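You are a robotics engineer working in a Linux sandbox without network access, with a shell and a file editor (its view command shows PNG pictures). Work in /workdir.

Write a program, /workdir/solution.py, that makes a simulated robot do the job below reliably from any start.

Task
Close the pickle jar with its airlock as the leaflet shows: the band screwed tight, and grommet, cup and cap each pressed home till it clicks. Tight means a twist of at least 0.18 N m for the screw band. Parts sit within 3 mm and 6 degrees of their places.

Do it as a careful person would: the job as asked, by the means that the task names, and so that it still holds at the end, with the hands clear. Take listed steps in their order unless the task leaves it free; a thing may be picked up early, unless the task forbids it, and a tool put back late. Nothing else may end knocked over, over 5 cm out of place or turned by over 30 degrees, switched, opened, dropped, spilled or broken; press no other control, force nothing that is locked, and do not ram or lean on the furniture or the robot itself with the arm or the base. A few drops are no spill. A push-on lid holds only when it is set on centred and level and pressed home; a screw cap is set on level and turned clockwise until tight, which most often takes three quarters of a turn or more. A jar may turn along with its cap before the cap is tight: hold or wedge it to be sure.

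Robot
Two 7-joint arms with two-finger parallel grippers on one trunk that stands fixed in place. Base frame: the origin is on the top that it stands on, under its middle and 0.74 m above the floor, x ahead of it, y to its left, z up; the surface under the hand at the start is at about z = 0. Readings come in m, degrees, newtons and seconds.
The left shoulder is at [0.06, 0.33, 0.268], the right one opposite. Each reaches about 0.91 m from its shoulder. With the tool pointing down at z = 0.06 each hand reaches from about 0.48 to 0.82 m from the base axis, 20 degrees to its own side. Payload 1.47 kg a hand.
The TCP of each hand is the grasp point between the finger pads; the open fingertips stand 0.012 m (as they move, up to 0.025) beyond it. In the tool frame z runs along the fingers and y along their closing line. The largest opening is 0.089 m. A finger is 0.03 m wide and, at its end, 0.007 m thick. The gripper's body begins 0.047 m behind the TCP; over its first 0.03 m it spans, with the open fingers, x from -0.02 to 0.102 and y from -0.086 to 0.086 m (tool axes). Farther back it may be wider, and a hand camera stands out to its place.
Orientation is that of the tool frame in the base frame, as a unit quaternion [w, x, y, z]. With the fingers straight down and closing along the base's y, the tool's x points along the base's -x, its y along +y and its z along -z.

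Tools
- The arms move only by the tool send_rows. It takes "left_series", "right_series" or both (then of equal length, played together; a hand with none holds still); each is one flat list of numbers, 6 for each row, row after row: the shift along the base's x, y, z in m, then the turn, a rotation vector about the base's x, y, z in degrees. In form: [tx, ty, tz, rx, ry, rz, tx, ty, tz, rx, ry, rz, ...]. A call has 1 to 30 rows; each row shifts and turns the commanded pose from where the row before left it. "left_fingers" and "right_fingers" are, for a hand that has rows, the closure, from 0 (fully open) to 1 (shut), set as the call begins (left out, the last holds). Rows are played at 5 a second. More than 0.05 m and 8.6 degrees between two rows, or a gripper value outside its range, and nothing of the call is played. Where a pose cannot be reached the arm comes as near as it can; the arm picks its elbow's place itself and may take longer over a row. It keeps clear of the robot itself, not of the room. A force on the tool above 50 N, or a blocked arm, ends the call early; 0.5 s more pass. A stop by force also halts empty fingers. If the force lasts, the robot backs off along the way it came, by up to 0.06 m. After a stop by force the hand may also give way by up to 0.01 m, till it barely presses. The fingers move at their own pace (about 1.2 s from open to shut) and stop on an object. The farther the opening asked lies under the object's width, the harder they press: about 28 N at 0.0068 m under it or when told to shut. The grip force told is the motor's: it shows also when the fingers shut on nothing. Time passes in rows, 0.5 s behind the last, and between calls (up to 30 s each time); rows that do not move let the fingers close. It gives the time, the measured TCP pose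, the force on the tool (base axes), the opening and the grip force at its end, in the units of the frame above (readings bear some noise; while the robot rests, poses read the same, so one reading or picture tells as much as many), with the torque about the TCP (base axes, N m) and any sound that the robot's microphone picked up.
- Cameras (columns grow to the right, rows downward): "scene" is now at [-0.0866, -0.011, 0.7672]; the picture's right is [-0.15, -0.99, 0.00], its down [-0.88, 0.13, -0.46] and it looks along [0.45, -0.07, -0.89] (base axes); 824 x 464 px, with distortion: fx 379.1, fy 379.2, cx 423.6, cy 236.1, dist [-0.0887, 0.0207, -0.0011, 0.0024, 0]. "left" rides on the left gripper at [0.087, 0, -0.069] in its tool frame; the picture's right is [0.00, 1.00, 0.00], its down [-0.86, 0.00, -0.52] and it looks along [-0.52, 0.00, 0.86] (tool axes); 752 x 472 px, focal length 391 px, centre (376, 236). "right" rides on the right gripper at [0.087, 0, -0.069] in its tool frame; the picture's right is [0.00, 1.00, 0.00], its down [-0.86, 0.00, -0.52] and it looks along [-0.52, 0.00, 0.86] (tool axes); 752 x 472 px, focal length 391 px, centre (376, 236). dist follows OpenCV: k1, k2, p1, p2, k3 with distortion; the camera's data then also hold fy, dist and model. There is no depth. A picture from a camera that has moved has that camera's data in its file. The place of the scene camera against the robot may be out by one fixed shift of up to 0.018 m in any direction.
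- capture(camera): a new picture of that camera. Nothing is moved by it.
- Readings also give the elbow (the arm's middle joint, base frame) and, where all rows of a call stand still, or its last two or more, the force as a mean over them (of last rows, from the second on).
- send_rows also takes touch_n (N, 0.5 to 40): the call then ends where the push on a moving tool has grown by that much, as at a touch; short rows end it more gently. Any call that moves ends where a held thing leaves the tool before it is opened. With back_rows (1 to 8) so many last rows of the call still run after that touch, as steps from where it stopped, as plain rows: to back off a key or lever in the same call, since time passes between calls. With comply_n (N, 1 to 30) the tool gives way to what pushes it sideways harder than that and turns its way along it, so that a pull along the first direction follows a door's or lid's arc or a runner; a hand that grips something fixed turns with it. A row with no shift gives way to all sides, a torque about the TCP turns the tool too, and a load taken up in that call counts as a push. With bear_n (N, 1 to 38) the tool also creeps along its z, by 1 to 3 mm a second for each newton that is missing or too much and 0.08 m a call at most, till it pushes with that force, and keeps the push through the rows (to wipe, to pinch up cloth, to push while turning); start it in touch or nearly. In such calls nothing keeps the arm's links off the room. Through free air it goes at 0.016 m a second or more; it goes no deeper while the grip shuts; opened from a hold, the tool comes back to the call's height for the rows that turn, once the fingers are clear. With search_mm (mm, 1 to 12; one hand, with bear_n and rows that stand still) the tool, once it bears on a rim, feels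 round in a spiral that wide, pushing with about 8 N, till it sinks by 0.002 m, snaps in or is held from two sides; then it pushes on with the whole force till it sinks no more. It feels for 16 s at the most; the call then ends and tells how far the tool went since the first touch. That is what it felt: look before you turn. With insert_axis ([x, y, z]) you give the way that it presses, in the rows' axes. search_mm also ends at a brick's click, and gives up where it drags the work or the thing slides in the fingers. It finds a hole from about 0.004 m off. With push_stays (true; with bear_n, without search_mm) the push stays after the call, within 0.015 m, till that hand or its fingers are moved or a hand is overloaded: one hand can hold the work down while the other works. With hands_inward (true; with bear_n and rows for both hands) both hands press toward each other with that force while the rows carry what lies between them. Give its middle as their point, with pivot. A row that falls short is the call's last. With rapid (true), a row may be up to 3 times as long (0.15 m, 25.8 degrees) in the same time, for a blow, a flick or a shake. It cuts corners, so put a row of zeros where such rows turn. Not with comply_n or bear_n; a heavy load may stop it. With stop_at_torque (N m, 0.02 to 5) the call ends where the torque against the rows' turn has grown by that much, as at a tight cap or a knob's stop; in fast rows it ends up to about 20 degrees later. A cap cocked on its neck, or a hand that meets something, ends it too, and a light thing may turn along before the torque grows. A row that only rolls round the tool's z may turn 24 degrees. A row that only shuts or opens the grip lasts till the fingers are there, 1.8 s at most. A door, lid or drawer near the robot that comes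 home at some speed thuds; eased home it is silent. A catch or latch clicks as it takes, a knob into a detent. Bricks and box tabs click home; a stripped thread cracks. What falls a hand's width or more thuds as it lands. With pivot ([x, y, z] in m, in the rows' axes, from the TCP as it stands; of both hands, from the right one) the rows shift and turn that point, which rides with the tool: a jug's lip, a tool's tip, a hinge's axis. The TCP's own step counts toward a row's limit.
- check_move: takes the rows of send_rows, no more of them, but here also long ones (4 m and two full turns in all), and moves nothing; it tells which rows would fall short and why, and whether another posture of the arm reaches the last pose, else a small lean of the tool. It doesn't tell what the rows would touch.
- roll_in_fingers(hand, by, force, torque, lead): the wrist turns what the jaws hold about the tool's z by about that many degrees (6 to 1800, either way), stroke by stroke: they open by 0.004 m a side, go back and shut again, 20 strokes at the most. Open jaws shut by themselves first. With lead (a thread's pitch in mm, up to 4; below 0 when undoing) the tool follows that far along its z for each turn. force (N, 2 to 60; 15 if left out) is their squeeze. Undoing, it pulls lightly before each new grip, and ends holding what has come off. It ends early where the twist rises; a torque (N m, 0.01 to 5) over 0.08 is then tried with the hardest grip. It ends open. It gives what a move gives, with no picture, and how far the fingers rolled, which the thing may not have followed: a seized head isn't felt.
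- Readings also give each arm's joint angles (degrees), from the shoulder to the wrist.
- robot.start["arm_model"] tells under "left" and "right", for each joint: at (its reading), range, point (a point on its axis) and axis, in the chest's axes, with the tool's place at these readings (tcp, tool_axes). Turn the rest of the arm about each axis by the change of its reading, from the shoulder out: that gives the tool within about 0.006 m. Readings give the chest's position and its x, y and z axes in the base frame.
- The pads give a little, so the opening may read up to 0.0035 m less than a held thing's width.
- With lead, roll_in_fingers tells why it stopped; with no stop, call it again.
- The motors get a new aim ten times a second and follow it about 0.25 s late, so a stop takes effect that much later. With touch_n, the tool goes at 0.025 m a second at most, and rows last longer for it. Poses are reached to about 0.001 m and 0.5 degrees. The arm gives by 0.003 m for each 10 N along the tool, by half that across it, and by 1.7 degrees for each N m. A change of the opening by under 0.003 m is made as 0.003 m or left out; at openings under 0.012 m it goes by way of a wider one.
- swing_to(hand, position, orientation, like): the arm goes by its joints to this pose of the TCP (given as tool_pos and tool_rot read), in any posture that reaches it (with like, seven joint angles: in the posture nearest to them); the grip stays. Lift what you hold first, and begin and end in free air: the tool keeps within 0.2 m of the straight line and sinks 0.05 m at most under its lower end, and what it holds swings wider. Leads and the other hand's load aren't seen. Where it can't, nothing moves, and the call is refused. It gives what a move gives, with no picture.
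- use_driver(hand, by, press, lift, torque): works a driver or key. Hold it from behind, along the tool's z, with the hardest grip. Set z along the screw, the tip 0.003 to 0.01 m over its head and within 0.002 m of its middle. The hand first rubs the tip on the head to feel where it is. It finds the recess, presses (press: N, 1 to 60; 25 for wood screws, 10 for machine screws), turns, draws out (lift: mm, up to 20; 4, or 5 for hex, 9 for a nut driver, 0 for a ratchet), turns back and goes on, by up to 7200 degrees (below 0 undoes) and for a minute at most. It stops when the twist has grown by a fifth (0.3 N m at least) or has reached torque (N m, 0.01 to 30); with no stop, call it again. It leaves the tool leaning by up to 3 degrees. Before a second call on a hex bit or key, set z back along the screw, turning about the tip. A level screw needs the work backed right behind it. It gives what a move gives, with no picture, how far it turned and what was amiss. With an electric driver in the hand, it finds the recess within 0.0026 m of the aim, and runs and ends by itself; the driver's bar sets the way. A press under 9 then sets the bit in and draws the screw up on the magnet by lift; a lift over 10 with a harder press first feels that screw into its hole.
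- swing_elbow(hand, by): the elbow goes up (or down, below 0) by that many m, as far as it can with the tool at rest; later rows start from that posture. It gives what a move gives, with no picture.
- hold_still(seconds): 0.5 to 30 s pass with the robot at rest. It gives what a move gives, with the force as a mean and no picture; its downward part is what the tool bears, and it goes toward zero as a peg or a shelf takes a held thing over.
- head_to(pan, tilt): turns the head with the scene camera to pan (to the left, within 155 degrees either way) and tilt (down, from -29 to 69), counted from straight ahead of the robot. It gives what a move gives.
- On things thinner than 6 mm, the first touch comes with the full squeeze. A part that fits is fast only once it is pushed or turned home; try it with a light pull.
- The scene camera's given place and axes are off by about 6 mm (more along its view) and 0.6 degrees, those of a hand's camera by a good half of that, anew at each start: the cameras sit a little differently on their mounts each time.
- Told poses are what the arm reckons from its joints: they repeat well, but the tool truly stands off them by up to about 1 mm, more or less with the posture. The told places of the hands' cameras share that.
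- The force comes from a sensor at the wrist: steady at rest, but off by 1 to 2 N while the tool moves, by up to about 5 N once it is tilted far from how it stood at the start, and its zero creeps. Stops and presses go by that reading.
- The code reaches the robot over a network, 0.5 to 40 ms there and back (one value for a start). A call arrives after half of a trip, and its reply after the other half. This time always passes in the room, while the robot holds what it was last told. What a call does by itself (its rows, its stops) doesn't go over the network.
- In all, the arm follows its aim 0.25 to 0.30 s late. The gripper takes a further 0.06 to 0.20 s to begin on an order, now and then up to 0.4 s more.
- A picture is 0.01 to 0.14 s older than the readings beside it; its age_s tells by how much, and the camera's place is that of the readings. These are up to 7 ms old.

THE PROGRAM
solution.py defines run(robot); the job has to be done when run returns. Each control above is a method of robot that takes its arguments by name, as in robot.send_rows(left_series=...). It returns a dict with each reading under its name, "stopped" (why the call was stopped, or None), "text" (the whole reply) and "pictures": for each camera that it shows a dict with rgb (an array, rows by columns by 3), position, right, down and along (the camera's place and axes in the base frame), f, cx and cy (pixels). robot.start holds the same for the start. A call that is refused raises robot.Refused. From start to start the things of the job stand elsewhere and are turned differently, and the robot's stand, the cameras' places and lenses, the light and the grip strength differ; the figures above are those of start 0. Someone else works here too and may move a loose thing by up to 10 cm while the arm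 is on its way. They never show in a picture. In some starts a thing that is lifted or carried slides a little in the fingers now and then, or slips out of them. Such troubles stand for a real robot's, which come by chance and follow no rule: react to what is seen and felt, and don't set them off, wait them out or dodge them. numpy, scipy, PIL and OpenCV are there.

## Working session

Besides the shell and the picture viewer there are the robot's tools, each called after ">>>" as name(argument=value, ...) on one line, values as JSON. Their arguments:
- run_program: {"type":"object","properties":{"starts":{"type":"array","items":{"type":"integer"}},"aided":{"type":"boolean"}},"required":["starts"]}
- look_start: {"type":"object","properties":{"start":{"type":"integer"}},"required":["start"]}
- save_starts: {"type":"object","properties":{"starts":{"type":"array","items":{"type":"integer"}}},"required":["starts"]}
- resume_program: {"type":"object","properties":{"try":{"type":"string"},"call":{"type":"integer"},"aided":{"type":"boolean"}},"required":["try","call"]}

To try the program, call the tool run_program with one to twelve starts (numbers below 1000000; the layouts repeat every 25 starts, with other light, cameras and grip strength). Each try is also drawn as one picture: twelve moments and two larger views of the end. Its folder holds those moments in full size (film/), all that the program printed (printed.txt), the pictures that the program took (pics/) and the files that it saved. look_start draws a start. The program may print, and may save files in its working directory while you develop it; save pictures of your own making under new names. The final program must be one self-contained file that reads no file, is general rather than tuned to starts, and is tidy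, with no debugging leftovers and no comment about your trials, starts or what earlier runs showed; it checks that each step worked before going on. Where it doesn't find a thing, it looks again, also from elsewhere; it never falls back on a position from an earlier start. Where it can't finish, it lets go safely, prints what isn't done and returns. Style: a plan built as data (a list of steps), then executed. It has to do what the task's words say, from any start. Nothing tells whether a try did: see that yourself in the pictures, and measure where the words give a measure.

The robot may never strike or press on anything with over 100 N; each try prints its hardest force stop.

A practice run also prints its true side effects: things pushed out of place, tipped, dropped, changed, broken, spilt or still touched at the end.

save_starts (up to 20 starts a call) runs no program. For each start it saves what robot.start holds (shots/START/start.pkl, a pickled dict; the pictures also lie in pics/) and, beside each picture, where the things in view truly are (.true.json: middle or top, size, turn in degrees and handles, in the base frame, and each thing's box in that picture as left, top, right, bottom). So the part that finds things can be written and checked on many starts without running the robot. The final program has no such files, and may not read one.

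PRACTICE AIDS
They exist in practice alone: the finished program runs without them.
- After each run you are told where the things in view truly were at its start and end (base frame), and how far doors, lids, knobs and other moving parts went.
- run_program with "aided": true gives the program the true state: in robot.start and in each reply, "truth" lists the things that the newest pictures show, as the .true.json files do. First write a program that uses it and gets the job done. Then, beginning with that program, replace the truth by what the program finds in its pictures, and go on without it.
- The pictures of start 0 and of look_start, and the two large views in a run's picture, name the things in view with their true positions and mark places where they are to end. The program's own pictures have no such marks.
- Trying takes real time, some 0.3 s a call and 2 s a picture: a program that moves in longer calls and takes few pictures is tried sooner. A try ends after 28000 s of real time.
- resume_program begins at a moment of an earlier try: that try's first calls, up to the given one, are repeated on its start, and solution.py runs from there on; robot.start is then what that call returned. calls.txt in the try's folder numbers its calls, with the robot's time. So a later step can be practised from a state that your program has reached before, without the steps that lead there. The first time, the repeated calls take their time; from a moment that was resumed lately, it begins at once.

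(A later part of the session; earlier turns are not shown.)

View /workdir/tmp/ends.png

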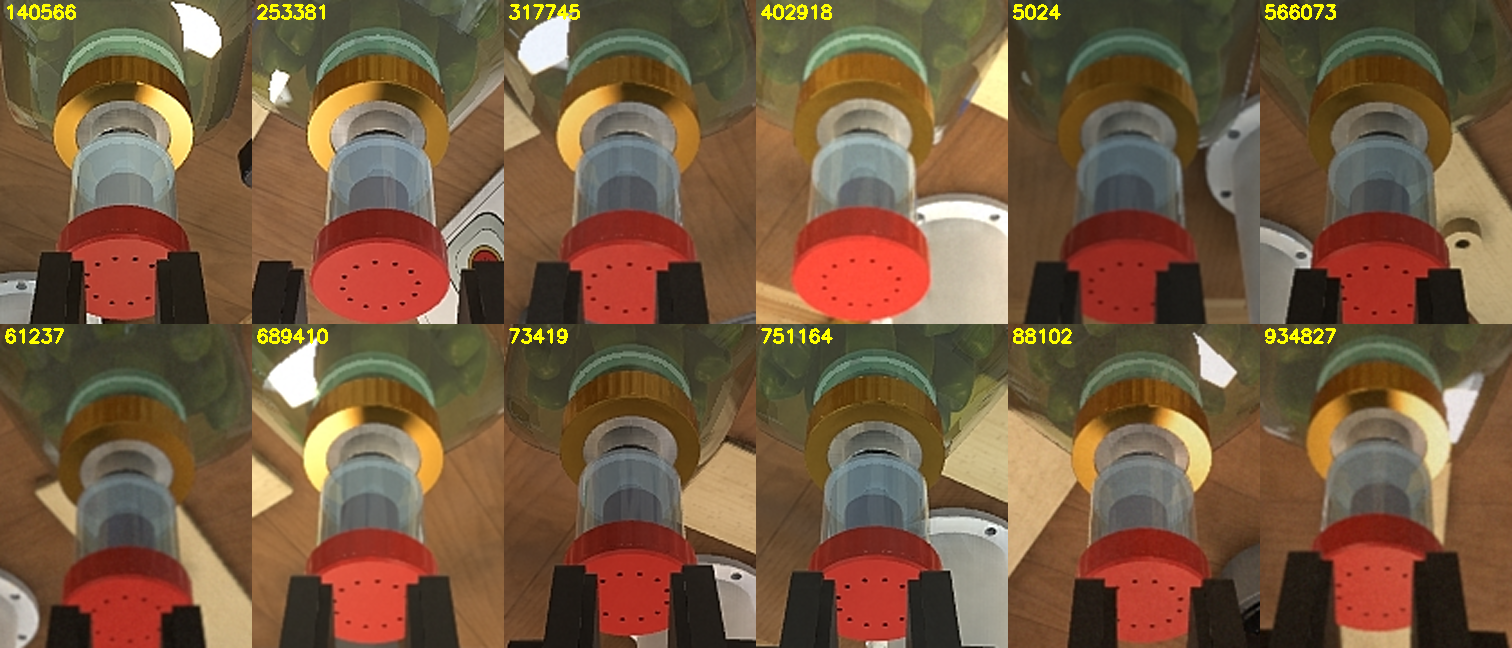

